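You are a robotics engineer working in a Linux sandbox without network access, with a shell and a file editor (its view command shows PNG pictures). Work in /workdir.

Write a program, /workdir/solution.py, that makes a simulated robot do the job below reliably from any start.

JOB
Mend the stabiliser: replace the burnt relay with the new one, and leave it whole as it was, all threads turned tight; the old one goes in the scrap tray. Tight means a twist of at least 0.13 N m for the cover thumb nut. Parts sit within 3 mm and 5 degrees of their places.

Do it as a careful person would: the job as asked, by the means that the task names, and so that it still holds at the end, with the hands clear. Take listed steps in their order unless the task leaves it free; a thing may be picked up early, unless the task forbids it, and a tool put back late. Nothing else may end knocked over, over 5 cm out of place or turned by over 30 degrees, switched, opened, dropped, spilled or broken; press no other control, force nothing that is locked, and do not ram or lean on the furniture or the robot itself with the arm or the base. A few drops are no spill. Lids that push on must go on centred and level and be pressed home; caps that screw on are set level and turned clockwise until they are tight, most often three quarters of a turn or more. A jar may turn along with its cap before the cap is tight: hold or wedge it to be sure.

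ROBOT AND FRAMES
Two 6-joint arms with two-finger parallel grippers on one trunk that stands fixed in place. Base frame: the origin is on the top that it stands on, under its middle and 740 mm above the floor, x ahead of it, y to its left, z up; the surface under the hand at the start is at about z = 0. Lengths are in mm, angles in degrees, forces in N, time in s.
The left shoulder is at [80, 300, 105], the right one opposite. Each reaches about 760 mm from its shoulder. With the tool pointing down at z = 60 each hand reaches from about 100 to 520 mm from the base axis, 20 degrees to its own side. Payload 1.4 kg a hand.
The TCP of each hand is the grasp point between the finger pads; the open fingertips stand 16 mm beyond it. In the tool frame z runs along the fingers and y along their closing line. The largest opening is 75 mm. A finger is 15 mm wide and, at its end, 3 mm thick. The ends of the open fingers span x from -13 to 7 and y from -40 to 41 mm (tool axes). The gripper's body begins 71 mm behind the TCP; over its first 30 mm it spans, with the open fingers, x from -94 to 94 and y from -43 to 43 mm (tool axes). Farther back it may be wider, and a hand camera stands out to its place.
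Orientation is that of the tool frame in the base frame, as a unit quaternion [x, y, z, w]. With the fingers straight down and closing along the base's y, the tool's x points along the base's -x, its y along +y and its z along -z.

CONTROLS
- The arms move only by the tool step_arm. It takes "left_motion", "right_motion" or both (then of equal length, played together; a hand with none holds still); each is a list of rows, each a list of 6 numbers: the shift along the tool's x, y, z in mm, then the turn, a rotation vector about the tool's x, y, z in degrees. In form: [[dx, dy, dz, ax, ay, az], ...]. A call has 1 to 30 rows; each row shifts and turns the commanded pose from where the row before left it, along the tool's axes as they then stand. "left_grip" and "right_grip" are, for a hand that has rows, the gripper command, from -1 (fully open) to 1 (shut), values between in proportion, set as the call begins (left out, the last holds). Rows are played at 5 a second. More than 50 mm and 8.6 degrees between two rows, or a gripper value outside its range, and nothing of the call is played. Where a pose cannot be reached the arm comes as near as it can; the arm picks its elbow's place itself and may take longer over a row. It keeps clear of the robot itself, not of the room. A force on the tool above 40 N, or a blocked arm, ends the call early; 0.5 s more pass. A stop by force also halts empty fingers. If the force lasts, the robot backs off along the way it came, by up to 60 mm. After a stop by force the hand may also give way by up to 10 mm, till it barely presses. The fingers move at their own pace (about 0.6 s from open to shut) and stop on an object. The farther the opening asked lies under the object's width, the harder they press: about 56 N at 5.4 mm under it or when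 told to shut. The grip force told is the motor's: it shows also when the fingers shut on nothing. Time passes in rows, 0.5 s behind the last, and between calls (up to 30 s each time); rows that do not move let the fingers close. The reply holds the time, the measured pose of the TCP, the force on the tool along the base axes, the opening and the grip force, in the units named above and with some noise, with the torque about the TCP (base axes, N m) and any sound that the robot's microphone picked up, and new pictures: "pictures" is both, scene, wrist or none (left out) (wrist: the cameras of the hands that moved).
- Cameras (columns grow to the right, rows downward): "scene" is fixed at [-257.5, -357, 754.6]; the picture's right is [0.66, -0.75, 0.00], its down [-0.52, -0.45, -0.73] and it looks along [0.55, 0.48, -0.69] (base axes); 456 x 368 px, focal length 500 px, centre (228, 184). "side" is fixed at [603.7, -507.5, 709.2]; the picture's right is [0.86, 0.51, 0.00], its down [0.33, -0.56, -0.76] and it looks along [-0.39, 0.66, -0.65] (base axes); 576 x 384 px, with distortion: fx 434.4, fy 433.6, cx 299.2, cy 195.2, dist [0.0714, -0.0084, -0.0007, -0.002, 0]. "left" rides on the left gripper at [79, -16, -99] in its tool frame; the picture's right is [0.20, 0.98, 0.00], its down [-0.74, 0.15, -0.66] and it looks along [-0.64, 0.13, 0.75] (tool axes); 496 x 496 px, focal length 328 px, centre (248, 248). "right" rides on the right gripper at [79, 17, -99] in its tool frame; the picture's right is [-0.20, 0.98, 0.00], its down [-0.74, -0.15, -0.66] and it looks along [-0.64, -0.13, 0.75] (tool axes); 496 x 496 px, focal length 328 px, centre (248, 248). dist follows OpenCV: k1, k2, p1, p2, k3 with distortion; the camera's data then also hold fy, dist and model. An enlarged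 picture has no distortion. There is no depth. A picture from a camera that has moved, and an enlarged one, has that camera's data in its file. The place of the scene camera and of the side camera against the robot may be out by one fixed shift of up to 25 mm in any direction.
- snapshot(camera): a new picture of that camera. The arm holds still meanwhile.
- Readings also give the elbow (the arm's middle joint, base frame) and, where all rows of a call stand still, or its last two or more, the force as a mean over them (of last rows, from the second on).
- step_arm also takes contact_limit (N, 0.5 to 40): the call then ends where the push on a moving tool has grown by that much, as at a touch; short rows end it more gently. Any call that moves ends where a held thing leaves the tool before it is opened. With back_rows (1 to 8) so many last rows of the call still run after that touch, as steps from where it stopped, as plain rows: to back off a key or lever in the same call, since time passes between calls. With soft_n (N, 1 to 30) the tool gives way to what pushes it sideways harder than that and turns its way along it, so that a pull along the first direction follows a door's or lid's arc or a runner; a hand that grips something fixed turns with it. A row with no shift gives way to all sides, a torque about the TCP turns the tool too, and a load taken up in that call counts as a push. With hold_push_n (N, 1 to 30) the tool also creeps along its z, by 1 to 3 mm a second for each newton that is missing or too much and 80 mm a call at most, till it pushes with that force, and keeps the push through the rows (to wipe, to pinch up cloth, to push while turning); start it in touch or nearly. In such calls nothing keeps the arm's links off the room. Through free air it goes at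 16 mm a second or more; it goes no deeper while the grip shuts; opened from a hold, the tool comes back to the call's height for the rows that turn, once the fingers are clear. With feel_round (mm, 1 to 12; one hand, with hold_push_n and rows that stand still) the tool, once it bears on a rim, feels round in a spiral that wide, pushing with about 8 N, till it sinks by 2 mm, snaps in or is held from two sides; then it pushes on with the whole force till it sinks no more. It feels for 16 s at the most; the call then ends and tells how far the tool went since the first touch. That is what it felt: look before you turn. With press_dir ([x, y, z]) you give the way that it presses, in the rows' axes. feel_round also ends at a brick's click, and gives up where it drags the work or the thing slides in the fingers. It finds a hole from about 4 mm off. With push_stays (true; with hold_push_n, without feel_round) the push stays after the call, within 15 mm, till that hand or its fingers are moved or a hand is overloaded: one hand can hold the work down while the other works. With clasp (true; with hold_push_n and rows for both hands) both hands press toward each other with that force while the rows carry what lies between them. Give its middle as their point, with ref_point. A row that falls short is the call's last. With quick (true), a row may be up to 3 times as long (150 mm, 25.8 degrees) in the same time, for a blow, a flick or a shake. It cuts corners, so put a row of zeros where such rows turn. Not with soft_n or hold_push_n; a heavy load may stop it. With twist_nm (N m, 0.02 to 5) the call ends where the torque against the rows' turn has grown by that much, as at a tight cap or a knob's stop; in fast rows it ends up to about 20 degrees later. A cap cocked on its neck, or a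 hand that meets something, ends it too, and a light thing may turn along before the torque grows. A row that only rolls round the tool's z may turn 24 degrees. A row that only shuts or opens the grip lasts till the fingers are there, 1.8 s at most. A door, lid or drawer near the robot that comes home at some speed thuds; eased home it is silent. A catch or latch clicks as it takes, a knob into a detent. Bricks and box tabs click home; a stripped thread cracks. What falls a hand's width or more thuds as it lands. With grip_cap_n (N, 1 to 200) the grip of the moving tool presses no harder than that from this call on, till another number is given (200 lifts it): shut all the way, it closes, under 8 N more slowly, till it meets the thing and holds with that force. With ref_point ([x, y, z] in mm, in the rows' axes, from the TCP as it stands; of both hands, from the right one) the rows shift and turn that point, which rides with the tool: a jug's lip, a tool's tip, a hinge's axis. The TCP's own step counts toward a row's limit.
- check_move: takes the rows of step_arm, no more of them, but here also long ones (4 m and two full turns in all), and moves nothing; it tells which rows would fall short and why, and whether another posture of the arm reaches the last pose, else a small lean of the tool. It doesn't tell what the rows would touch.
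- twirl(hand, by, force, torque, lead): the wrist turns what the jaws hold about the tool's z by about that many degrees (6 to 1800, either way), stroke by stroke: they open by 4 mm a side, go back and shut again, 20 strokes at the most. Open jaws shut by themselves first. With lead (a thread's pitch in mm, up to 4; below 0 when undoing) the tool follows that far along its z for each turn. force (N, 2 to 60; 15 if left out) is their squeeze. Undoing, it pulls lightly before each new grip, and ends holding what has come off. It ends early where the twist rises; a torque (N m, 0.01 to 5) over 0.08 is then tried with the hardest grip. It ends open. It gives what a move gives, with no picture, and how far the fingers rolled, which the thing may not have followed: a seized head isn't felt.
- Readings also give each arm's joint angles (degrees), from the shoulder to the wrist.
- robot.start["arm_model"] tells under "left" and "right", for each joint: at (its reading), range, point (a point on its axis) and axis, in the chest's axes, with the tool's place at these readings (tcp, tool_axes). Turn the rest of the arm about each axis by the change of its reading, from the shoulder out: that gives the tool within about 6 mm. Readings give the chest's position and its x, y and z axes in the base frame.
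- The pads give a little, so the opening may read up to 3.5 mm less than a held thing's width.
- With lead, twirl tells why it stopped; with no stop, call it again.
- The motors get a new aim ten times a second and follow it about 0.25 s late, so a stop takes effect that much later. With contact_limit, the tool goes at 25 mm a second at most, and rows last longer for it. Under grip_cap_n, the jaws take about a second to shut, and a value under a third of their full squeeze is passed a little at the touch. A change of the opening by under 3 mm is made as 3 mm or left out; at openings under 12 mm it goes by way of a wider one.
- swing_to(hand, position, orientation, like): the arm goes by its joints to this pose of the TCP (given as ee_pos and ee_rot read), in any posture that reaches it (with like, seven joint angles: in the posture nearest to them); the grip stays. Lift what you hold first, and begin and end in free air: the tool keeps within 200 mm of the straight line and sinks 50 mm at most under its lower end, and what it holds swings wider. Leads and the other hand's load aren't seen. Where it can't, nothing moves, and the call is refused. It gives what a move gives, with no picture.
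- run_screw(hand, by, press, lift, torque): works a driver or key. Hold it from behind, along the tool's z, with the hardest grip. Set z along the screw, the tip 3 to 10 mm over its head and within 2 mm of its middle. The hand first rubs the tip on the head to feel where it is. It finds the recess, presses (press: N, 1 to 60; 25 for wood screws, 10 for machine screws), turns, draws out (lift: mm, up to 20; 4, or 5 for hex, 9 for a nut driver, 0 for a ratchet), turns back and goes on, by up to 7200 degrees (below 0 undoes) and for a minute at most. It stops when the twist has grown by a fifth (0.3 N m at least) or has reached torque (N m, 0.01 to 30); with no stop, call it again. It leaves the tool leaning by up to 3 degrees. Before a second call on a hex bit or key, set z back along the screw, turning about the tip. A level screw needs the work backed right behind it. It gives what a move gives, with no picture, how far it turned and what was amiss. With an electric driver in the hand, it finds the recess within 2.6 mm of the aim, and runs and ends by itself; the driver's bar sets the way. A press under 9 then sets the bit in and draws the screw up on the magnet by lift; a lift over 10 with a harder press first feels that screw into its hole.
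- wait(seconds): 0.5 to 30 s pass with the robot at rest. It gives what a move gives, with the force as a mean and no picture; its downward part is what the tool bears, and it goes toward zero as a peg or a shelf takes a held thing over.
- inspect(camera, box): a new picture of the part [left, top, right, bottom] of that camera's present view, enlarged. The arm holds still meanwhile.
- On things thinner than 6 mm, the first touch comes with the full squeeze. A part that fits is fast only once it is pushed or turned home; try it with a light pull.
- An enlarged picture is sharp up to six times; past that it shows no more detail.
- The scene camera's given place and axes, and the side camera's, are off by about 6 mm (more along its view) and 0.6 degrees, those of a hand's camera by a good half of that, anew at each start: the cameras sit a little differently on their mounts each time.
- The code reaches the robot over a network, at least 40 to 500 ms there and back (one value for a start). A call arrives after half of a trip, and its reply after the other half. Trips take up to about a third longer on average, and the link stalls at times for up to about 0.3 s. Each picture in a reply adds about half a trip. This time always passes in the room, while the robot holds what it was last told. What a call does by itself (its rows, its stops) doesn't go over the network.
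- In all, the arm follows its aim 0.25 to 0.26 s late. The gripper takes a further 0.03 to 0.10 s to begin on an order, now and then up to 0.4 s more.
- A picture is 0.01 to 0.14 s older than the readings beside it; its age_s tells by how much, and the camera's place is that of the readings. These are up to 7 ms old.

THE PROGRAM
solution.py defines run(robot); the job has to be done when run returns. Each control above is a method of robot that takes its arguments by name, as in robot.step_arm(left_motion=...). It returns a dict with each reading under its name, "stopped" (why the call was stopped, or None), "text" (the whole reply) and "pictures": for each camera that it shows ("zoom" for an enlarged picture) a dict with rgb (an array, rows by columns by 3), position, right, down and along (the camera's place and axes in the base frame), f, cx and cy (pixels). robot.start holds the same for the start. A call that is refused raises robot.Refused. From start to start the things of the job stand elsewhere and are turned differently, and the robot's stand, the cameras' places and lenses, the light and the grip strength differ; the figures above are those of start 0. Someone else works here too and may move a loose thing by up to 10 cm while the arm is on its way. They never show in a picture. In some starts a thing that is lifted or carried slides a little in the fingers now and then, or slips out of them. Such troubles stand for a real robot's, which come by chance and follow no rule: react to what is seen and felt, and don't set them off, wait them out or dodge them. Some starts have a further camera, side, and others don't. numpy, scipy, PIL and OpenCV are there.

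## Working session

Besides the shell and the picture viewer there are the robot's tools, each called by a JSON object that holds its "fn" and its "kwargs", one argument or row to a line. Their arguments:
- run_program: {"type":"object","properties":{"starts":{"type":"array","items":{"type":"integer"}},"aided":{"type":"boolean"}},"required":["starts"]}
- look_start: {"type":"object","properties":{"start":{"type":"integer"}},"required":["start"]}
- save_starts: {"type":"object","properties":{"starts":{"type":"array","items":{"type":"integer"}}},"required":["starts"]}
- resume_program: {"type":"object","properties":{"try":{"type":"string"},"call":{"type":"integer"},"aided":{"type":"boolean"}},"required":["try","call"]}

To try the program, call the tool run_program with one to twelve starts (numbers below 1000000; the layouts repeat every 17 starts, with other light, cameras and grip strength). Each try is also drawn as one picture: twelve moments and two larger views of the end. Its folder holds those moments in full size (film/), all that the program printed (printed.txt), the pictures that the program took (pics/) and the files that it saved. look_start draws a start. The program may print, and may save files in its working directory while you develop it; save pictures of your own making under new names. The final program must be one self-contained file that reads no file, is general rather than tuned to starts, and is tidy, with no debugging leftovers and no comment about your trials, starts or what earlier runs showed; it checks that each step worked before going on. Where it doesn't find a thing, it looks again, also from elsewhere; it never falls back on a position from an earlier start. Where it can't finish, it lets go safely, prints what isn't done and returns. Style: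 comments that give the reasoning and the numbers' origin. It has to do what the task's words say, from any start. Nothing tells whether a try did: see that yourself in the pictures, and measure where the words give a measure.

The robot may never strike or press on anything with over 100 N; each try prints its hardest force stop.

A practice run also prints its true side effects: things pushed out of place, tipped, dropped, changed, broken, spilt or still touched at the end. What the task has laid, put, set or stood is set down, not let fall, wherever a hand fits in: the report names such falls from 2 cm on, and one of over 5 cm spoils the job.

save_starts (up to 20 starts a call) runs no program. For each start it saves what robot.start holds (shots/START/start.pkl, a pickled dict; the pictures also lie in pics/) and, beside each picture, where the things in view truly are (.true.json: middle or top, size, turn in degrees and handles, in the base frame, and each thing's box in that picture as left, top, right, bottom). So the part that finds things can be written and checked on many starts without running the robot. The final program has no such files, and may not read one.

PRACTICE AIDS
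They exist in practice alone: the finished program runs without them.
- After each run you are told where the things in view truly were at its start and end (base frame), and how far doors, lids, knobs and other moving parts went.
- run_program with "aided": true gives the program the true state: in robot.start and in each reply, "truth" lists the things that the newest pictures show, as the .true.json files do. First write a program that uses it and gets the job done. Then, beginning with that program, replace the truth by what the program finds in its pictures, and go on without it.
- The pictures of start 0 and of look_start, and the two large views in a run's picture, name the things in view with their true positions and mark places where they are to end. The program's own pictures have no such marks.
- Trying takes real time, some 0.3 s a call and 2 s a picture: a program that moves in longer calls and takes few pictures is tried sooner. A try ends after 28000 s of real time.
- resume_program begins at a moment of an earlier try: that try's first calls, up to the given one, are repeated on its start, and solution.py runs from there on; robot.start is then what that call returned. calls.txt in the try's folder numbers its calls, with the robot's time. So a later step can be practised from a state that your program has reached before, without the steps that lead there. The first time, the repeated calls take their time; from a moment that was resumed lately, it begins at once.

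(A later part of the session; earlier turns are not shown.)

{"fn": "run_program", "kwargs": {
  "starts": [129,130,131,132,133,134,135,136,137,138,139,140]
}}

```text
start 129: the program ran to its end; ended at 1123 s after 757 calls; force stops 0; side effects: none; picture: runs/052_start129/film.png
truly, at the start (base frame, mm): stabiliser cover middle [203.0, 60.0, 99.0], turned -90.0 degrees; new relay middle [263.0, 338.0, 18.0], turned 153.0 degrees; cover thumb nut middle [239.0, -12.0, 129.0], turned -90.0 degrees; cover thumb nut middle [167.0, 132.0, 129.0], turned -90.0 degrees; scrap top [188.0, -170.0, 4.0], turned -90.0 degrees; relay holder middle [173.0, 260.0, 10.0], turned -90.0 degrees; leaflet middle [515.0, 53.0, 133.0], turned -93.0 degrees; scrap tray middle [188.0, -170.0, 13.0], turned -90.0 degrees; voltage stabiliser middle [203.0, 60.0, 67.0], turned -90.0 degrees
truly, at the end (base frame, mm): stabiliser cover middle [204.0, 61.0, 99.0], turned -90.0 degrees; new relay middle [191.0, 14.0, 81.0], turned -91.0 degrees; cover thumb nut middle [239.0, -12.0, 128.0], turned 101.0 degrees; cover thumb nut middle [167.0, 132.0, 128.0], turned -61.0 degrees; scrap top [190.0, -170.0, 4.0], turned -90.0 degrees; relay holder middle [172.0, 259.0, 10.0], turned -90.0 degrees; scrap tray middle [190.0, -170.0, 13.0], turned -90.0 degrees; voltage stabiliser middle [203.0, 60.0, 67.0], turned -90.0 degrees; leaflet middle [515.0, 53.0, 133.0], turned -93.0 degrees
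Trouble: the tray can't be found.
Done.

start 130: the program ran to its end; ended at 1189 s after 781 calls; force stops 0; side effects: none; picture: runs/052_start130/film.png
truly, at the start (base frame, mm): stabiliser cover middle [253.0, -90.0, 99.0], turned -90.0 degrees; new relay middle [109.0, 83.0, 18.0], turned 164.0 degrees; cover thumb nut middle [289.0, -162.0, 129.0], turned -90.0 degrees; cover thumb nut middle [217.0, -18.0, 129.0], turned -90.0 degrees; scrap top [238.0, -320.0, 4.0], turned -90.0 degrees; scrap tray middle [238.0, -320.0, 13.0], turned -90.0 degrees; voltage stabiliser middle [253.0, -90.0, 67.0], turned -90.0 degrees; relay holder middle [223.0, 110.0, 10.0], turned -90.0 degrees; leaflet middle [580.0, -45.0, 133.0], turned -87.0 degrees
truly, at the end (base frame, mm): stabiliser cover middle [253.0, -91.0, 99.0], turned -90.0 degrees; new relay middle [241.0, -136.0, 81.0], turned -90.0 degrees; cover thumb nut middle [289.0, -162.0, 128.0], turned -58.0 degrees; cover thumb nut middle [217.0, -18.0, 128.0], turned -54.0 degrees; burnt relay middle [250.0, -328.0, 22.0], turned -48.0 degrees; scrap top [238.0, -320.0, 4.0], turned -90.0 degrees; scrap tray middle [238.0, -320.0, 13.0], turned -90.0 degrees; relay holder middle [223.0, 110.0, 10.0], turned -90.0 degrees; voltage stabiliser middle [253.0, -90.0, 67.0], turned -90.0 degrees
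Trouble: the first nut isn't on its stud.
Trouble: the cover slipped out of the fingers.
Trouble: the first nut slipped out of the fingers.
Done.

start 131: the program ran to its end; ended at 1194 s after 740 calls; force stops 0; side effects: none; picture: runs/052_start131/film.png
truly, at the start (base frame, mm): stabiliser cover middle [253.0, 10.0, 99.0], turned -90.0 degrees; new relay middle [104.0, 117.0, 18.0], turned 0.0 degrees; cover thumb nut middle [289.0, -62.0, 129.0], turned -90.0 degrees; cover thumb nut middle [217.0, 82.0, 129.0], turned -90.0 degrees; scrap top [238.0, -220.0, 4.0], turned -90.0 degrees; scrap tray middle [238.0, -220.0, 13.0], turned -90.0 degrees; relay holder middle [223.0, 210.0, 10.0], turned -90.0 degrees; leaflet middle [572.0, 52.0, 133.0], turned -71.0 degrees; voltage stabiliser middle [253.0, 10.0, 67.0], turned -90.0 degrees
truly, at the end (base frame, mm): stabiliser cover middle [252.0, 10.0, 99.0], turned -90.0 degrees; new relay middle [241.0, -36.0, 81.0], turned -90.0 degrees; cover thumb nut middle [289.0, -62.0, 129.0], turned 94.0 degrees; cover thumb nut middle [217.0, 82.0, 128.0], turned 123.0 degrees; burnt relay middle [239.0, -206.0, 22.0], turned 178.0 degrees; scrap top [238.0, -219.0, 4.0], turned -90.0 degrees; scrap tray middle [238.0, -219.0, 13.0], turned -90.0 degrees; relay holder middle [221.0, 209.0, 10.0], turned -90.0 degrees; voltage stabiliser middle [253.0, 10.0, 67.0], turned -90.0 degrees
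Done.

start 132: the program ran to its end; ended at 1083 s after 738 calls; force stops 0; side effects: none; picture: runs/052_start132/film.png
truly, at the start (base frame, mm): stabiliser cover middle [203.0, 60.0, 99.0], turned -90.0 degrees; new relay middle [284.0, 257.0, 18.0], turned -14.0 degrees; cover thumb nut middle [239.0, -12.0, 129.0], turned -90.0 degrees; cover thumb nut middle [167.0, 132.0, 129.0], turned -90.0 degrees; scrap top [188.0, -170.0, 4.0], turned -90.0 degrees; relay holder middle [173.0, 260.0, 10.0], turned -90.0 degrees; leaflet middle [451.0, 164.0, 133.0], turned -91.0 degrees; voltage stabiliser middle [203.0, 60.0, 67.0], turned -90.0 degrees; scrap tray middle [188.0, -170.0, 13.0], turned -90.0 degrees
truly, at the end (base frame, mm): stabiliser cover middle [203.0, 61.0, 99.0], turned -90.0 degrees; new relay middle [191.0, 14.0, 81.0], turned -89.0 degrees; cover thumb nut middle [239.0, -12.0, 128.0], turned 135.0 degrees; cover thumb nut middle [167.0, 132.0, 128.0], turned 35.0 degrees; burnt relay middle [186.0, -167.0, 22.0], turned 75.0 degrees; scrap top [190.0, -171.0, 4.0], turned -90.0 degrees; relay holder middle [172.0, 257.0, 10.0], turned -90.0 degrees; scrap tray middle [190.0, -171.0, 13.0], turned -90.0 degrees; leaflet middle [451.0, 164.0, 133.0], turned -91.0 degrees; voltage stabiliser middle [203.0, 60.0, 67.0], turned -90.0 degrees
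Done.

start 133: the program ran to its end; ended at 1009 s after 713 calls; force stops 0; side effects: none; picture: runs/052_start133/film.png
truly, at the start (base frame, mm): stabiliser cover middle [253.0, 10.0, 99.0], turned -90.0 degrees; new relay middle [321.0, 210.0, 18.0], turned 156.0 degrees; cover thumb nut middle [289.0, -62.0, 129.0], turned -90.0 degrees; cover thumb nut middle [217.0, 82.0, 129.0], turned -90.0 degrees; scrap top [238.0, -220.0, 4.0], turned -90.0 degrees; scrap tray middle [238.0, -220.0, 13.0], turned -90.0 degrees; relay holder middle [223.0, 210.0, 10.0], turned -90.0 degrees; leaflet middle [474.0, -10.0, 133.0], turned -90.0 degrees; voltage stabiliser middle [253.0, 10.0, 67.0], turned -90.0 degrees
truly, at the end (base frame, mm): stabiliser cover middle [252.0, 11.0, 99.0], turned -90.0 degrees; new relay middle [241.0, -36.0, 81.0], turned -90.0 degrees; cover thumb nut middle [289.0, -62.0, 128.0], turned 28.0 degrees; cover thumb nut middle [217.0, 82.0, 128.0], turned -51.0 degrees; burnt relay middle [236.0, -211.0, 22.0], turned -90.0 degrees; scrap top [238.0, -220.0, 4.0], turned -90.0 degrees; scrap tray middle [238.0, -220.0, 13.0], turned -90.0 degrees; relay holder middle [222.0, 208.0, 10.0], turned -90.0 degrees; voltage stabiliser middle [253.0, 10.0, 67.0], turned -90.0 degrees; leaflet middle [474.0, -10.0, 133.0], turned -90.0 degrees
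Done.

start 134: the program ran to its end; ended at 1001 s after 670 calls; force stops 0; side effects: none; picture: runs/052_start134/film.png
truly, at the start (base frame, mm): stabiliser cover middle [253.0, 10.0, 99.0], turned -90.0 degrees; new relay middle [131.0, 231.0, 18.0], turned -5.0 degrees; cover thumb nut middle [289.0, -62.0, 129.0], turned -90.0 degrees; cover thumb nut middle [217.0, 82.0, 129.0], turned -90.0 degrees; scrap top [238.0, -220.0, 4.0], turned -90.0 degrees; scrap tray middle [238.0, -220.0, 13.0], turned -90.0 degrees; leaflet middle [499.0, -105.0, 133.0], turned -85.0 degrees; relay holder middle [223.0, 210.0, 10.0], turned -90.0 degrees; voltage stabiliser middle [253.0, 10.0, 67.0], turned -90.0 degrees
truly, at the end (base frame, mm): stabiliser cover middle [253.0, 10.0, 99.0], turned -90.0 degrees; new relay middle [241.0, -36.0, 81.0], turned -90.0 degrees; cover thumb nut middle [289.0, -62.0, 128.0], turned 95.0 degrees; cover thumb nut middle [217.0, 82.0, 128.0], turned -8.0 degrees; burnt relay middle [239.0, -212.0, 22.0], turned -90.0 degrees; scrap top [238.0, -219.0, 4.0], turned -90.0 degrees; scrap tray middle [238.0, -219.0, 13.0], turned -90.0 degrees; relay holder middle [224.0, 206.0, 10.0], turned -89.0 degrees; leaflet middle [499.0, -105.0, 133.0], turned -85.0 degrees; voltage stabiliser middle [253.0, 10.0, 67.0], turned -90.0 degrees
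Done.

start 135: the program ran to its end; ended at 1026 s after 730 calls; force stops 0; side effects: none; picture: runs/052_start135/film.png
truly, at the start (base frame, mm): stabiliser cover middle [253.0, -90.0, 99.0], turned -90.0 degrees; new relay middle [94.0, 168.0, 18.0], turned 178.0 degrees; cover thumb nut middle [289.0, -162.0, 129.0], turned -90.0 degrees; cover thumb nut middle [217.0, -18.0, 129.0], turned -90.0 degrees; scrap top [238.0, -320.0, 4.0], turned -90.0 degrees; leaflet middle [470.0, -42.0, 133.0], turned -89.0 degrees; voltage stabiliser middle [253.0, -90.0, 67.0], turned -90.0 degrees; scrap tray middle [238.0, -320.0, 13.0], turned -90.0 degrees; relay holder middle [107.0, 120.0, 10.0], turned -87.0 degrees
truly, at the end (base frame, mm): stabiliser cover middle [253.0, -89.0, 99.0], turned -90.0 degrees; new relay middle [241.0, -136.0, 81.0], turned -90.0 degrees; cover thumb nut middle [289.0, -162.0, 128.0], turned -65.0 degrees; cover thumb nut middle [217.0, -18.0, 128.0], turned -67.0 degrees; burnt relay middle [243.0, -311.0, 22.0], turned -118.0 degrees; scrap top [238.0, -320.0, 4.0], turned -90.0 degrees; scrap tray middle [238.0, -320.0, 13.0], turned -90.0 degrees; voltage stabiliser middle [253.0, -90.0, 67.0], turned -90.0 degrees; relay holder middle [105.0, 118.0, 10.0], turned -87.0 degrees; leaflet middle [470.0, -42.0, 133.0], turned -89.0 degrees
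Done.

start 136: the program ran to its end; ended at 1057 s after 722 calls; force stops 0; side effects: none; picture: runs/052_start136/film.png
truly, at the start (base frame, mm): stabiliser cover middle [253.0, 10.0, 99.0], turned -90.0 degrees; new relay middle [359.0, 175.0, 18.0], turned 20.0 degrees; cover thumb nut middle [289.0, -62.0, 129.0], turned -90.0 degrees; cover thumb nut middle [217.0, 82.0, 129.0], turned -90.0 degrees; scrap top [238.0, -220.0, 4.0], turned -90.0 degrees; scrap tray middle [238.0, -220.0, 13.0], turned -90.0 degrees; relay holder middle [223.0, 210.0, 10.0], turned -90.0 degrees; leaflet middle [547.0, 65.0, 133.0], turned -99.0 degrees; voltage stabiliser middle [253.0, 10.0, 67.0], turned -90.0 degrees
truly, at the end (base frame, mm): stabiliser cover middle [254.0, 11.0, 99.0], turned -90.0 degrees; new relay middle [241.0, -36.0, 81.0], turned -90.0 degrees; cover thumb nut middle [289.0, -62.0, 128.0], turned 93.0 degrees; cover thumb nut middle [217.0, 82.0, 128.0], turned -45.0 degrees; burnt relay middle [247.0, -222.0, 22.0], turned -32.0 degrees; scrap top [238.0, -220.0, 4.0], turned -90.0 degrees; scrap tray middle [238.0, -220.0, 13.0], turned -90.0 degrees; relay holder middle [225.0, 211.0, 10.0], turned -90.0 degrees; voltage stabiliser middle [253.0, 10.0, 67.0], turned -90.0 degrees; leaflet middle [547.0, 65.0, 133.0], turned -99.0 degrees
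Trouble: the second nut doesn't show in its place.
Done.

start 137: the program ran to its end; ended at 1408 s after 879 calls; force stops 0; side effects: none; picture: runs/052_start137/film.png
truly, at the start (base frame, mm): stabiliser cover middle [203.0, 60.0, 99.0], turned -90.0 degrees; new relay middle [7.0, 127.0, 18.0], turned -131.0 degrees; cover thumb nut middle [239.0, -12.0, 129.0], turned -90.0 degrees; cover thumb nut middle [167.0, 132.0, 129.0], turned -90.0 degrees; scrap top [188.0, -170.0, 4.0], turned -90.0 degrees; scrap tray middle [188.0, -170.0, 13.0], turned -90.0 degrees; relay holder middle [173.0, 260.0, 10.0], turned -90.0 degrees; leaflet middle [470.0, -48.0, 133.0], turned -104.0 degrees; voltage stabiliser middle [203.0, 60.0, 67.0], turned -90.0 degrees
truly, at the end (base frame, mm): stabiliser cover middle [201.0, 58.0, 99.0], turned -90.0 degrees; cover thumb nut middle [236.0, -13.0, 128.0], turned 109.0 degrees; cover thumb nut middle [163.0, 131.0, 128.0], turned 78.0 degrees; burnt relay middle [202.0, -172.0, 22.0], turned 76.0 degrees; scrap top [191.0, -170.0, 4.0], turned -90.0 degrees; relay holder middle [171.0, 260.0, 10.0], turned -90.0 degrees; scrap tray middle [191.0, -170.0, 13.0], turned -90.0 degrees; voltage stabiliser middle [200.0, 59.0, 67.0], turned -90.0 degrees; leaflet middle [470.0, -48.0, 133.0], turned -104.0 degrees
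Trouble: the first nut isn't on its stud.
Done.

start 138: the program ran to its end; ended at 1201 s after 737 calls; force stops 0; side effects: none; picture: runs/052_start138/film.png
truly, at the start (base frame, mm): stabiliser cover middle [253.0, -90.0, 99.0], turned -90.0 degrees; new relay middle [22.0, -100.0, 18.0], turned -1.0 degrees; cover thumb nut middle [289.0, -162.0, 129.0], turned -90.0 degrees; cover thumb nut middle [217.0, -18.0, 129.0], turned -90.0 degrees; scrap top [238.0, -320.0, 4.0], turned -90.0 degrees; scrap tray middle [238.0, -320.0, 13.0], turned -90.0 degrees; voltage stabiliser middle [253.0, -90.0, 67.0], turned -90.0 degrees; leaflet middle [493.0, -136.0, 133.0], turned -109.0 degrees; relay holder middle [223.0, 110.0, 10.0], turned -90.0 degrees
truly, at the end (base frame, mm): stabiliser cover middle [253.0, -90.0, 99.0], turned -90.0 degrees; new relay middle [241.0, -136.0, 81.0], turned -90.0 degrees; cover thumb nut middle [289.0, -162.0, 128.0], turned -37.0 degrees; cover thumb nut middle [217.0, -18.0, 128.0], turned -77.0 degrees; burnt relay middle [242.0, -312.0, 22.0], turned -104.0 degrees; scrap top [238.0, -320.0, 4.0], turned -90.0 degrees; scrap tray middle [238.0, -320.0, 13.0], turned -90.0 degrees; voltage stabiliser middle [253.0, -90.0, 67.0], turned -90.0 degrees; relay holder middle [225.0, 109.0, 10.0], turned -90.0 degrees; leaflet middle [493.0, -136.0, 133.0], turned -109.0 degrees
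Trouble: the cover slipped out of the fingers.
Trouble: the cover doesn't show in its place.
Done.

start 139: the program ran to its end; ended at 827 s after 615 calls; force stops 1, the hardest at 41 N; side effects: none; picture: runs/052_start139/film.png
truly, at the start (base frame, mm): stabiliser cover middle [253.0, 10.0, 99.0], turned -90.0 degrees; new relay middle [355.0, 173.0, 18.0], turned 133.0 degrees; cover thumb nut middle [289.0, -62.0, 129.0], turned -90.0 degrees; cover thumb nut middle [217.0, 82.0, 129.0], turned -90.0 degrees; scrap top [238.0, -220.0, 4.0], turned -90.0 degrees; scrap tray middle [238.0, -220.0, 13.0], turned -90.0 degrees; relay holder middle [223.0, 210.0, 10.0], turned -90.0 degrees; leaflet middle [571.0, 52.0, 133.0], turned -110.0 degrees; voltage stabiliser middle [253.0, 10.0, 67.0], turned -90.0 degrees
truly, at the end (base frame, mm): stabiliser cover middle [496.0, -499.0, 53.0], turned 180.0 degrees; new relay middle [287.0, -32.0, 64.0], turned -100.0 degrees; cover thumb nut middle [399.0, -250.0, 7.0], turned -56.0 degrees; cover thumb nut middle [449.0, 299.0, 7.0], turned 79.0 degrees; burnt relay middle [238.0, -215.0, 22.0], turned -179.0 degrees; scrap top [238.0, -218.0, 4.0], turned -90.0 degrees; scrap tray middle [238.0, -218.0, 13.0], turned -90.0 degrees; relay holder middle [223.0, 208.0, 10.0], turned -90.0 degrees; voltage stabiliser middle [253.0, 10.0, 67.0], turned -90.0 degrees
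Trouble: the new relay doesn't snap home.
Trouble: the new relay doesn't show in its place.
Trouble: the new relay lies where no hand can take it.
Trouble: the new relay lies where no hand can take it.
Trouble: the new relay lies where no hand can take it.
Trouble: the new relay lies where no hand can take it.
Not done: plug the new relay in, put the cover on, tighten the first nut, tighten the second nut, clear the hands.

start 140: the program ran to its end; ended at 1032 s after 676 calls; force stops 0; side effects: none; picture: runs/052_start140/film.png
truly, at the start (base frame, mm): stabiliser cover middle [253.0, 10.0, 99.0], turned -90.0 degrees; new relay middle [314.0, 220.0, 18.0], turned 80.0 degrees; cover thumb nut middle [289.0, -62.0, 129.0], turned -90.0 degrees; cover thumb nut middle [217.0, 82.0, 129.0], turned -90.0 degrees; scrap top [238.0, -220.0, 4.0], turned -90.0 degrees; relay holder middle [223.0, 210.0, 10.0], turned -90.0 degrees; scrap tray middle [238.0, -220.0, 13.0], turned -90.0 degrees; leaflet middle [500.0, 74.0, 133.0], turned -75.0 degrees; voltage stabiliser middle [253.0, 10.0, 67.0], turned -90.0 degrees
truly, at the end (base frame, mm): stabiliser cover middle [252.0, 9.0, 99.0], turned -90.0 degrees; new relay middle [241.0, -36.0, 81.0], turned -90.0 degrees; cover thumb nut middle [289.0, -62.0, 128.0], turned 89.0 degrees; cover thumb nut middle [217.0, 82.0, 128.0], turned 119.0 degrees; burnt relay middle [247.0, -226.0, 22.0], turned -31.0 degrees; scrap top [240.0, -220.0, 4.0], turned -90.0 degrees; scrap tray middle [240.0, -220.0, 13.0], turned -90.0 degrees; relay holder middle [221.0, 209.0, 10.0], turned -90.0 degrees; voltage stabiliser middle [253.0, 10.0, 67.0], turned -90.0 degrees; leaflet middle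 [500.0, 74.0, 133.0], turned -75.0 degrees
Trouble: the cover slipped out of the fingers.
Done.
```

```bash
cd /workdir; ls runs/052_start139 | head; cat runs/052_start139/printed.txt; wc -l runs/052_start139/calls.txt; ls runs/052_start139/pics | grep png | tail -70 | tr '\n' ' '
```

```text
calls.txt
film
film.png
pics
printed.txt
solution.py
Trouble: the new relay doesn't snap home.
Trouble: the new relay doesn't show in its place.
Trouble: the new relay lies where no hand can take it.
Trouble: the new relay lies where no hand can take it.
Trouble: the new relay lies where no hand can take it.
Trouble: the new relay lies where no hand can take it.
Not done: plug the new relay in, put the cover on, tighten the first nut, tighten the second nut, clear the hands.
615 runs/052_start139/calls.txt
308_zoom.png 314_zoom.png 315_zoom.png 319_zoom.png 325_zoom.png 366_zoom.png 367_zoom.png 369_zoom.png 386_zoom.png 387_zoom.png 393_zoom.png 394_zoom.png 395_zoom.png 398_zoom.png 406_zoom.png 415_zoom.png 416_zoom.png 419_zoom.png 420_zoom.png 439_zoom.png 440_zoom.png 444_zoom.png 452_zoom.png 461_zoom.png 462_zoom.png 467_zoom.png 468_zoom.png 491_zoom.png 492_zoom.png 516_zoom.png 517_zoom.png 535_zoom.png 536_zoom.png 581_zoom.png 589_scene.png 590_zoom.png 594_zoom.png 595_zoom.png 596_scene.png 597_zoom.png 603_zoom.png 604_zoom.png 605_zoom.png 607_zoom.png 608_zoom.png 609_zoom.png 615_scene.png 616_zoom.png 619_zoom.png 620_zoom.png 621_zoom.png 623_zoom.png 624_zoom.png 625_zoom.png 630_scene.png 631_zoom.png 634_zoom.png 635_zoom.png 636_zoom.png 638_zoom.png 639_zoom.png 640_zoom.png 646_scene.png 647_zoom.png 650_zoom.png 651_zoom.png 652_zoom.png 654_zoom.png 655_zoom.png 656_zoom.png 
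```

View /workdir/runs/052_start139/film.png

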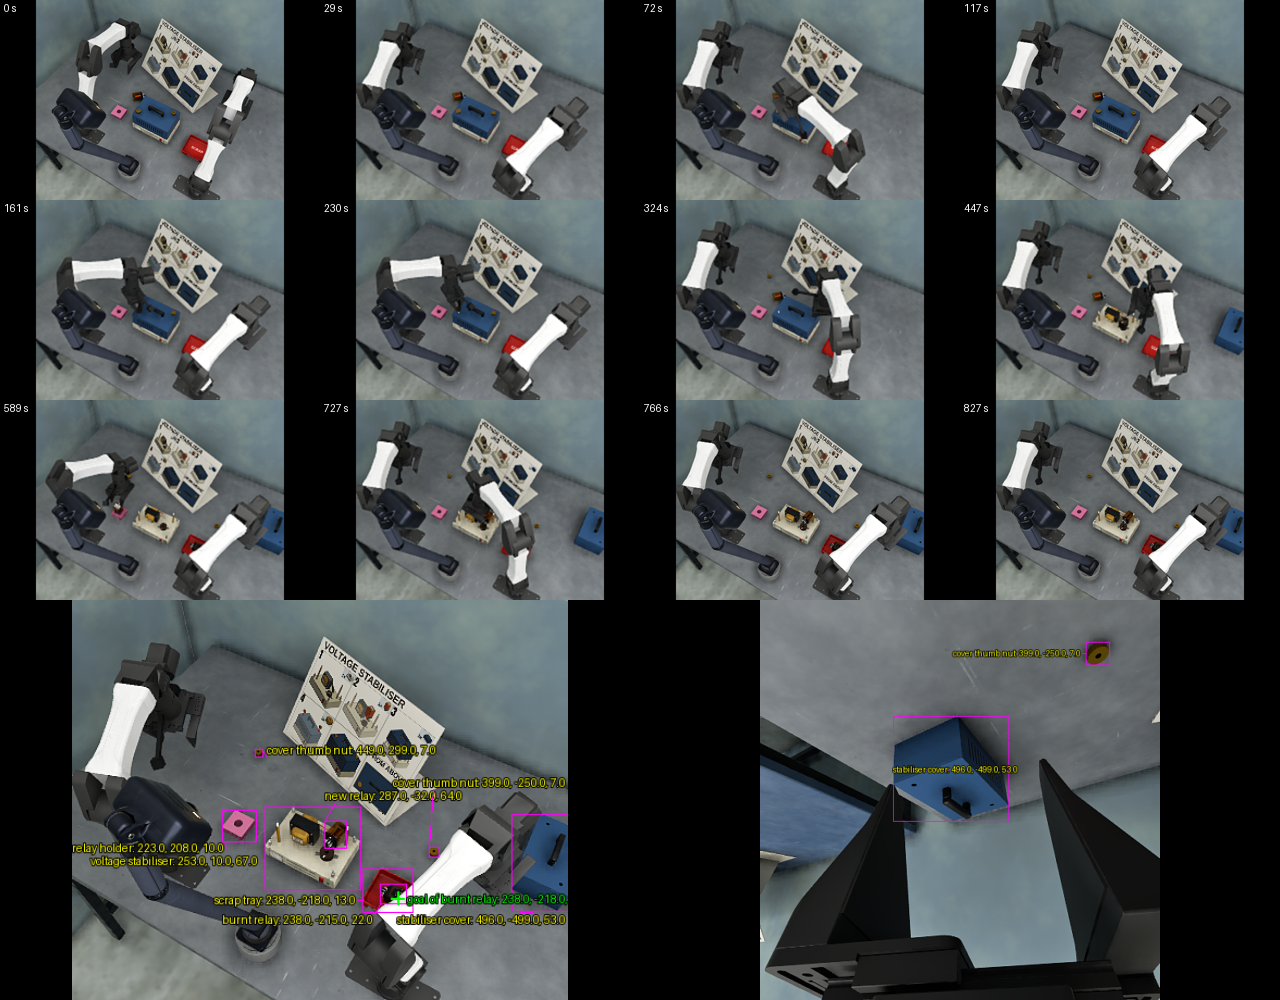

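```bash
cd /workdir && ls && wc -l src/*.py solution.py && ls runs 2>/dev/null | tail -5; cat mk.sh; cat sm.sh
```

```text
__pycache__
dev.py
ed.py
kin.py
mk.sh
mont.py
off.py
old
pics
runs
shots
sm.sh
solution.py
src
start0
v
viz.py
x
   103 src/a_geom.py
   256 src/b_vision.py
   218 src/c_shapes.py
    69 src/d_chain.py
   101 src/e_room.py
   457 src/f_arm.py
   376 src/g_eyes.py
   328 src/h_hands.py
   384 src/k_job.py
   146 src/z_dbg.py
  2292 solution.py
  4730 total
052_start136
052_start137
052_start138
052_start139
052_start140
#!/bin/bash
# mk.sh 'python settings' : debug build
cd /workdir; (cat src/[a-y]_*.py src/z_dbg.py; echo "$1") > solution.py; python3 -m py_compile solution.py
#!/bin/bash
# sm.sh run start : short log
grep -v '^   \[' runs/$1_start$2/log.txt | grep -v 'stroke\|lower\|bear\|File\|\^\^\|^    \|leaflet\|^  S ' | cut -c1-${3:-170}
```

```bash
cd /workdir && cat src/k_job.py
```

```text
# ----------------------------------------------------------------- the job

class Job(Hands):
    """Each step can be begun again after retreat(), whatever came of the attempt before."""

    # -- the thumb nuts

    def on_nut(self, arm, centre, roll):
        """The hand's pose on a nut. Far out, it leans a little so that joint 4 stays off its stop
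        through a whole stroke; the joint gains 4 degrees from 3 of lean."""
        most = arm.solve(arm.facing(centre, 0, np.arange(-120, 121, 20)))[0][:, 3].max()
        return arm.facing(centre, 0.75 * max(most + 1.5 - arm.high[3], 0), roll)

    def nut_rolls(self, arm, name):
        """The widest range through which this hand can roll on the nut."""
        rolls = np.arange(-116, 117, 4.0)
        T = self.on_nut(arm, place(self.home(name)) + 20 * EZ, rolls)
        q, slack = arm.solve(T)
        free = (arm.gap(q, GRIPS[name][1], ("cover", "chassis", *NUTS, "arms")) > 8) & (slack > 0)
        runs, n = ndimage.label(free & (between(T[:, :3, 2], -EZ) < 6) & (abs(q[:, 5]) < arm.high[5] - 5))
        best = max((rolls[runs == k + 1] for k in range(n)), key=len, default=[0])
        return best[0], best[-1]

    def nut_toll(self, arm, name):
        """What speaks against turning the nut with this hand: short strokes and a lean."""
        (low, high), centre = self.nut_rolls(arm, name), place(self.home(name)) + 20 * EZ
        lean = between(self.on_nut(arm, centre, 0)[:3, 2], -EZ)
        return (224 - high + low) / 40 + norm(centre - arm.base) / 200 + 2 * lean if high - low > 60 else np.inf

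    def stroke(self, arm, name, centre, start, end, squeeze=200, **options):
        """Takes the nut anew with the hand rolled to start, and turns it to end. A plain roll by the
        readings would carry the fingers up to 8 mm off the stud, so it is made of true poses."""
        def rolls(a, b):
            return self.on_nut(arm, centre, np.linspace(a, b, int(abs(b - a) // 23.5) + 2))

        arm.sweep(rolls(arm.rolled(), start), GRIPS[name][1])
        arm.move(self.on_nut(arm, centre, start), tol=1.2, tries=2)
        stopped = arm.sweep(rolls(start, end), 0, grip_cap_n=squeeze, **options)
        if abs(arm.opening - GRIPS[name][0]) > 3:
            arm.rest(2, grip=GRIPS[name][1])
            self.confirm(arm, "cover")
            self.fitted.discard(name)
            raise Lost(name, "isn't on its stud")
        return stopped

    def undo(self, name):
        """The thread has a pitch of 1 mm and is about six turns long."""
        if name not in self.fitted:
            return self.clear_away(name)
        arm = min(self.arms, key=lambda arm: self.nut_toll(arm, name))
        if not np.isfinite(self.nut_toll(arm, name)):
            raise Stuck(f"no hand can turn the {name}")
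        low, high = self.nut_rolls(arm, name)
        roll, centre = np.clip(0, low, high), place(self.home(name)) + 20 * EZ
        self.spare_a_place()
        self.park(self.other(arm))
        arm.go(arm.nearest(self.on_nut(arm, centre + 28 * EZ, roll)), grip=GRIPS[name][1])
        for height in (22, 0):
            centre = carry(self.confirm(arm, "cover", 2, 1), STUDS[NUTS.index(name)] + (COVER_TOP + 20) * EZ)
            arm.move(self.on_nut(arm, centre + height * EZ, roll), tries=2)
        for turns in np.arange(0, 9, (high - low) / 360):
            self.stroke(arm, name, centre + min(turns, 6) * EZ, high, low)
            if turns > 4.5:
                # A nut that is still on its thread holds the hand back from a pull of 14 mm.
                before = arm.T
                arm.lean(14 * EZ)
                if arm.T[2, 3] > before[2, 3] + 4:
                    self.fitted.discard(name)
                    self.hold(arm, name, tool_pose(20 * EZ, 0))
                    self.lift(arm, 16)
                    return self.put_aside(arm)
                arm.lean(-14 * EZ)
        raise Stuck(f"the {name} doesn't come off")

    def clear_away(self, name):
        """Sets a thing on the table if it has fallen on something else."""
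        if middle(name, self.room[name])[2] > size(name) + 10:
            self.put_aside(self.fetch(name, lambda arm, grasps: np.zeros(len(grasps))))

    def screw_on(self, name):
        if name in self.fitted:
            self.undo(name)
        straight = norm(place(GRASPS[name][0]) - 19 * EZ, axis=1) < 0.5
        arm = self.fetch(name, lambda arm, _: np.where(straight, self.nut_toll(arm, name), np.inf))
        low, high = self.nut_rolls(arm, name)
        seat = pose(STUDS[NUTS.index(name)] + COVER_TOP * EZ)
        held = arm.facing(place(self.home(name)), 0, np.clip(-40, low, high)) @ inv(arm.grasp)
        goal = self.insert(arm, "cover", seat @ spin(z=heading((inv(self.room["cover"]) @ held)[:3, 0])))
        self.fitted.add(name)
        self.let_go(arm)
        centre, turns, friction = place(goal) + 20 * EZ, 0.0, []
        arm.move(self.on_nut(arm, centre + 5 * EZ, arm.rolled()), tries=2)
        while True:
            if turns > 9:
                raise Stuck(f"the {name} doesn't take its thread")
            # A grip of 30 N slips at 0.1 to 0.3 N m, which spares the thread if the stop comes late.
            stopped = self.stroke(arm, name, centre + max(4 - turns, 0) * EZ, low, high, 30, twist_nm=0.12)
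            turns += max(arm.rolled() - low, 60) / 360
            if not stopped:
                friction.append(arm.torque[2])
            elif turns > 3 and self.tighten(arm, name, centre, np.clip(-60, low, high), np.median(friction)):
                break
        arm.rest(2, grip=GRIPS[name][1])
        self.lift(arm, 30)
        seat = self.confirm(arm, "cover") @ seat
        fit = self.fit(self.close_up(arm, name, seat, 3), name, seat, [0.5, 0.5, 3, 1, 1, 0])
        if fit.merit > 0.5 and fit.T[2, 3] > seat[2, 3] + 2:
            raise Stuck(f"the {name} is tight before it is down")

    def tighten(self, arm, name, centre, roll, friction):
        """Twists by 0.21 N m more than the free nut took, which is 1.6 times what is asked. The
        steps get so short that the wrist's spring can't overshoot that by much."""
        self.stroke(arm, name, centre, roll, roll)
        for _ in range(25):
            missing = friction + 0.21 - arm.torque[2]
            if missing < 0:
                return True
            arm.lean((0, 0, 0), -np.clip(1 + missing / 0.07, 0, 4) * EZ)
        return False

    # -- the cover

    def cover_toll(self, arm, grasps):
        """The cover catches on the studs unless it stays level all the way up."""
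        home = self.home("cover")
        level = arm.solve(shift(z=HEIGHTS["cover"][0]) @ home @ grasps)[1] > 3
        cost = self.costs(arm, "cover", home[None], grasps)[0] + (between(grasps[:, :3, 2], -EZ) / 45) ** 2
        return np.where(level, cost, np.inf)

    def cover_rests(self, arm, grasps):
        """Places on the table, and what speaks against taking the cover off to each in each grasp."""
        places, cramped = self.rests("cover", 50)
        return places, self.costs(arm, "cover", places, grasps) + cramped[:, None] + self.cover_toll(arm, grasps)

    def spare_a_place(self):
        (places, left), (_, right) = (self.cover_rests(arm, GRASPS["cover"][0]) for arm in self.arms)
        if len(places):
            self.spared = place(places[np.minimum(left, right).min(1).argmin()]) * [1, 1, 0]

    def take_cover_off(self):
        """Where it fell on something, it is also moved to a free place."""
        T = self.room["cover"]
        if T[2, 2] < 0.999 or self.room.gap(carry_balls(T, balls_of([COVER_BOX], 25)), ("cover", "table")) < 0:
            self.put_aside(self.fetch("cover", lambda *hand: self.cover_rests(*hand)[1].min(0, initial=np.inf)))

    def look_inside(self):
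        """Closed, the stabiliser looks the same from both sides; now it shows which is which.
        The new relay's key has to face as the burnt one's does."""
        camera, guesses = self.study("chassis"), self.room["chassis"] @ spin(z=np.array([0, 180]))
        view = self.close_up(camera, "chassis", guesses[0], 3)
        same, turned = (self.fit(view, "chassis", T, [2, 2, 0, 0, 0, 1]).merit for T in guesses)
        if turned > same + 0.04:
            self.places.update({name: spin(z=180) @ self.places[name] for name in ("cover", *NUTS)})
            self.put("chassis", guesses[1])
        self.read_key("burnt relay")
        quarters = np.round(heading((inv(self.room["chassis"]) @ self.room["burnt relay"])[:3, 0]) / 90)
        self.places["new relay"] = self.places["burnt relay"] = SEAT @ spin(z=90 * quarters)

    def put_cover_on(self):
        self.take_cover_off()
        # The hand's camera won't see past the cover, so it has its look at the chassis first.
        self.study("chassis", self.next_move("cover", self.cover_toll)[0])
        arm = self.fetch("cover", self.cover_toll)
        goal = self.insert(arm, "chassis", self.places["cover"])
        self.fitted.add("cover")
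        arm.lower(goal @ arm.grasp, -4, 5, 3)
        self.let_go(arm)
        self.lift(arm)
        self.study("cover", arm)

    # -- the relays

    def tray_costs(self, arm, grasps):
        """Poses that leave the burnt relay lying in the middle of the tray's floor, and what speaks
        against each in each grasp."""
        ways, falls, _ = layings("burnt relay")
        T = self.room["tray"] @ shift(z=4) @ spin(z=np.arange(0, 360, 15)[:, None]) @ stances("burnt relay")[0] @ ways
        T = T.reshape(-1, 4, 4)
        return T, self.costs(arm, "burnt relay", T, grasps) + np.tile(falls, 24)[:, None] / 8

    def tray_pose(self, arm):
        poses, cost = self.tray_costs(arm, arm.grasp[None])
        if not np.isfinite(cost.min()):
            raise Stuck(f"the {arm.side} hand doesn't reach into the tray")
        return poses[cost.argmin()]

    def hold_down_pose(self, arm, leap):
        """Where the shut fingers can press on the transformer or on the bare strip before it, clear
        of the other arm's postures, so that the stabiliser stands the hardest pull. By itself it tips
        over its far end at 2.7 N m and over its back at 1.9 N m."""
        low = np.array([(2, 0, CORE_BOX[1][2], -70, 0, -110), (-52, -65, CHASSIS_BOX[1][2], -70, 0, -110)] * 4000)
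        x, y, z, yaw, tilt, roll = (low + rng.uniform(0, 1, low.shape) * [12, 50, 0, 140, 65, 220]).T
        y[1::2] += rng.uniform(0, 50, 4000)
        tip = carry(self.room["chassis"], vector(x, y, z + 8))
        T = tool_pose(tip, heading(tip - arm.base) + yaw, tilt, roll) @ shift(z=-16)
        q = arm.solve(T)[0]
        force = np.minimum(0.85 * arm.strength(q), 24)
        stands = np.minimum((2700 + force * (96 - y)) / (96 - SOCKET[1]), (1900 + force * (64 - x)) / (64 - SOCKET[0]))
        cost = arm.cost(T, 0) + np.maximum(36 - stands, 0) / 3 + (tilt / 60) ** 2
        order = np.argsort(cost)[:np.isfinite(cost).sum()]
        for free in np.array_split(order, 20):
            for read in (False, True):
                others = np.concatenate(self.other(arm).balls(leap, 40, read), -2).reshape(-1, 4)
                if len(free):
                    free = free[ball_gap(np.concatenate(arm.balls(q[free], 0, read), -2), others) > 22]
            if len(free):
                return cost[free[0]], T[free[0]], force[free[0]]
        return np.inf, None, None

    def socket_toll(self, arm, grasps):
        """A relay is pulled and pushed only in a deep grasp from near its top, by a strong arm."""
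        seat, slant = self.home("new relay"), between(grasps[:, :3, 2], -EZ)
        firm = (slant < 42) & (norm(place(grasps) - 33 * EZ, axis=1) < 4.5)
        firm &= arm.solve(shift(z=HEIGHTS["new relay"][0] + 15) @ seat @ grasps)[1] > 0
        name = "burnt relay" if "burnt relay" in self.fitted else "new relay"
        weak = (36 - arm.strength(arm.solve(seat @ grasps)[0])) / 2
        return np.where(firm, self.costs(arm, name, seat[None], grasps)[0] + (slant / 35) ** 2 + weak, np.inf)

    def plan_pull(self):
        """The arm that pulls, its grasp, and the postures through which it leaps: when the relay
        comes free, the arm springs up to its command."""
        seat, grasps, plans = self.home("burnt relay"), GRASPS["burnt relay"][0], []
        for arm in self.arms:
            cost = self.socket_toll(arm, grasps)
            for g in np.argsort(cost)[:min(5, np.isfinite(cost).sum())]:
                q = arm.solve(seat @ grasps[g])[0]
                leap = np.linspace(q, arm.wound(q, [0, 0, -arm.strength(q), 0, 0, 0]), 4)
                more = self.hold_down_pose(self.other(arm), leap)[0]
                more += min(self.tray_costs(arm, grasps[g, None])[1].min(), 12) / 2
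                more += 3 * (arm.slack(leap[-1]) < 0) + 10 * (arm.gap(leap, 40, ("burnt relay", "arms")).min() < 2)
                plans.append((cost[g] + more, arm, grasps[g], leap))
        cost, *plan = min(plans, key=lambda plan: plan[0], default=(np.inf,))
        if not np.isfinite(cost):
            raise Stuck("no hand reaches the burnt relay")
        return plan

    def hold_down(self, arm, leap):
        """Presses the stabiliser down, and returns the force to keep up. Near the robot's own body
        a posture may be refused only under load; then the next best is tried."""
        for _ in range(4):
            _, press, force = self.hold_down_pose(arm, leap)
            if press is None:
                break
            arm.go(arm.nearest(shift(z=25) @ press), grip=0)
            arm.move(shift(z=5) @ press, tries=2)
            arm.lower(press, -15, 3, 5)
            arm.keep_bearing(force, 6)
            if arm.force[2] > force - 5:
                return force
            arm.shun()
            arm.ease()
            self.lift(arm, 30)
        raise Stuck(f"the {arm.side} hand can't hold the stabiliser down")

    def pull(self):
        """The socket holds the relay with more than the 18 N that tip the stabiliser, so one hand
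        holds that down while the other pulls."""
        if "burnt relay" not in self.fitted:
            return
        arm, grasp, leap = self.plan_pull()
        helper = self.other(arm)
        self.pick(arm, "burnt relay", grasp)
        force, start = self.hold_down(helper, leap), arm.T
        for n in range(24):
            helper.keep_bearing(force, 4)
            # The pull grows slowly, so that the leap is no larger than it has to be. At the most
            # that the arm may pull, it rocks the plug as well.
            arm.bear(-36, 7 if arm.force[2] > -10 else 2.5, 0.5 * bearing(90 * n) * (n > 14))
            if arm.T[2, 3] - start[2, 3] > (14 if arm.force[2] > -10 else 20):
                break
        # If it is the whole stabiliser that has risen, the hand sinks back when the pull ends.
        arm.ease()
        risen = arm.T[2, 3] - start[2, 3]
        if risen < 13:
            raise Stuck("the burnt relay doesn't come out")
        self.fitted.discard("burnt relay")
        helper.ease()
        self.lift(helper, 30)
        arm.move(shift(z=max(risen, HEIGHTS["burnt relay"][0])) @ start, tries=1)
        self.park_both(helper)

    def scrap(self):
        arm = max(self.arms, key=lambda arm: bool(arm.held))
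        if not arm.held or self.tray_costs(arm, arm.grasp[None])[1].min() > 15:
            self.empty_hands()
            arm = self.fetch("burnt relay", lambda *hand: self.tray_costs(*hand)[1].min(0))
        self.carry_over(arm, self.tray_pose(arm), 60)
        self.confirm(arm, "tray", 5, 5)
        self.set_down(arm, self.tray_pose(arm))
        self.check_tray(arm)

    def check_tray(self, first=None):
        """The burnt relay is dark where the tray is bright red, and covers a fifth of it."""
        tray = self.room["tray"]
        camera = self.visit(place(tray) + 30 * EZ, (170, 260), (60, 88), skip=("burnt relay",), first=first)
        camera = camera or self.cameras[0]
        points = carry(self.confirm(camera, "tray", 5, 5), vector(*grid(range(-40, 41, 3), range(-50, 51, 3)), 21))
        view = self.close_up(camera, "tray", tray, 5)
        uv = view.project(points)
        red = view.colour(uv[view.shows(uv)])[:, 0]
        if (red < 0.5 * np.percentile(red, 75)).mean() < 0.1:
            raise Lost("burnt relay", "isn't in the tray")

    def plug(self):
        name = "new relay"
        if name in self.fitted:
            arm = min(self.arms, key=lambda arm: self.socket_toll(arm, GRASPS[name][0]).min())
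            self.pick(arm, name, GRASPS[name][0][self.socket_toll(arm, GRASPS[name][0]).argmin()])
            goal = self.confirm(arm, "chassis") @ self.places[name]
        else:
            self.examine(name)
            arm = self.fetch(name, self.socket_toll)
            goal = self.insert(arm, "chassis", self.places[name])
            self.fitted.add(name)
        arm.sounds.clear()
        for _ in range(14):
            if arm.bear(44, 4) or "snap" in arm.sounds:
                break
        arm.ease()
        height = (arm.T @ inv(arm.grasp))[2, 3] - goal[2, 3]
        self.let_go(arm)
        self.lift(arm)
        if "snap" not in arm.sounds and height > 1.2:
            raise Stuck("the new relay doesn't snap home")
        self.confirm(arm, name, 1, 1)

    # -- the whole

    def steps(self):
        return [("survey the table", self.survey), ("find the parts", self.find_parts),
                *((f"undo the {nut}", lambda nut=nut: self.undo(nut)) for nut in NUTS),
                ("take the cover off", self.take_cover_off), ("look inside", self.look_inside),
                ("pull the burnt relay", self.pull), ("put it in the scrap tray", self.scrap),
                ("plug the new relay in", self.plug), ("put the cover on", self.put_cover_on),
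                *((f"tighten the {nut}", lambda nut=nut: self.screw_on(nut)) for nut in NUTS),
                ("clear the hands", self.retreat)]

    def recover(self):
        for arm in self.arms:
            arm.shun()
        self.retreat()
        for name in sorted(self.lost):
            self.find_again(name)
            self.lost.remove(name)
        # The burnt relay can go on to the tray; anything else is taken anew.
        if "burnt relay" in self.room:
            self.empty_hands()

    def attempt(self, step, tries=6):
        """Whether the step could be done. Whatever stops it, the hands draw back, look for what
        is lost and begin anew."""
        for k in range(tries):
            try:
                if k:
                    self.recover()
                step()
                return True
            except Exception as trouble:
                print(f"Trouble: {trouble}.")
                if isinstance(trouble, Lost) and self.surveyed:
                    self.lost.add(trouble.name)
        return False

    def give_up(self):
        """Sets down what the hands hold; where they find no place for it, on what is under them."""
        self.lost.clear()
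        if not self.attempt(lambda: (self.retreat(), self.empty_hands(), self.retreat()), 2):
            for arm in self.arms:
                if arm.held:
                    self.attempt(lambda: (arm.lower(shift(z=-400) @ arm.T, 0, 4, 400), self.let_go(arm)), 1)
            self.attempt(self.retreat, 1)


def run(robot):
    job = Job(robot)
    steps = job.steps()
    for k, (_, step) in enumerate(steps):
        if not job.attempt(step):
            job.give_up()
            print("Not done:", ", ".join(words for words, _ in steps[k:]) + ".")
            return
    print("Done.")
```

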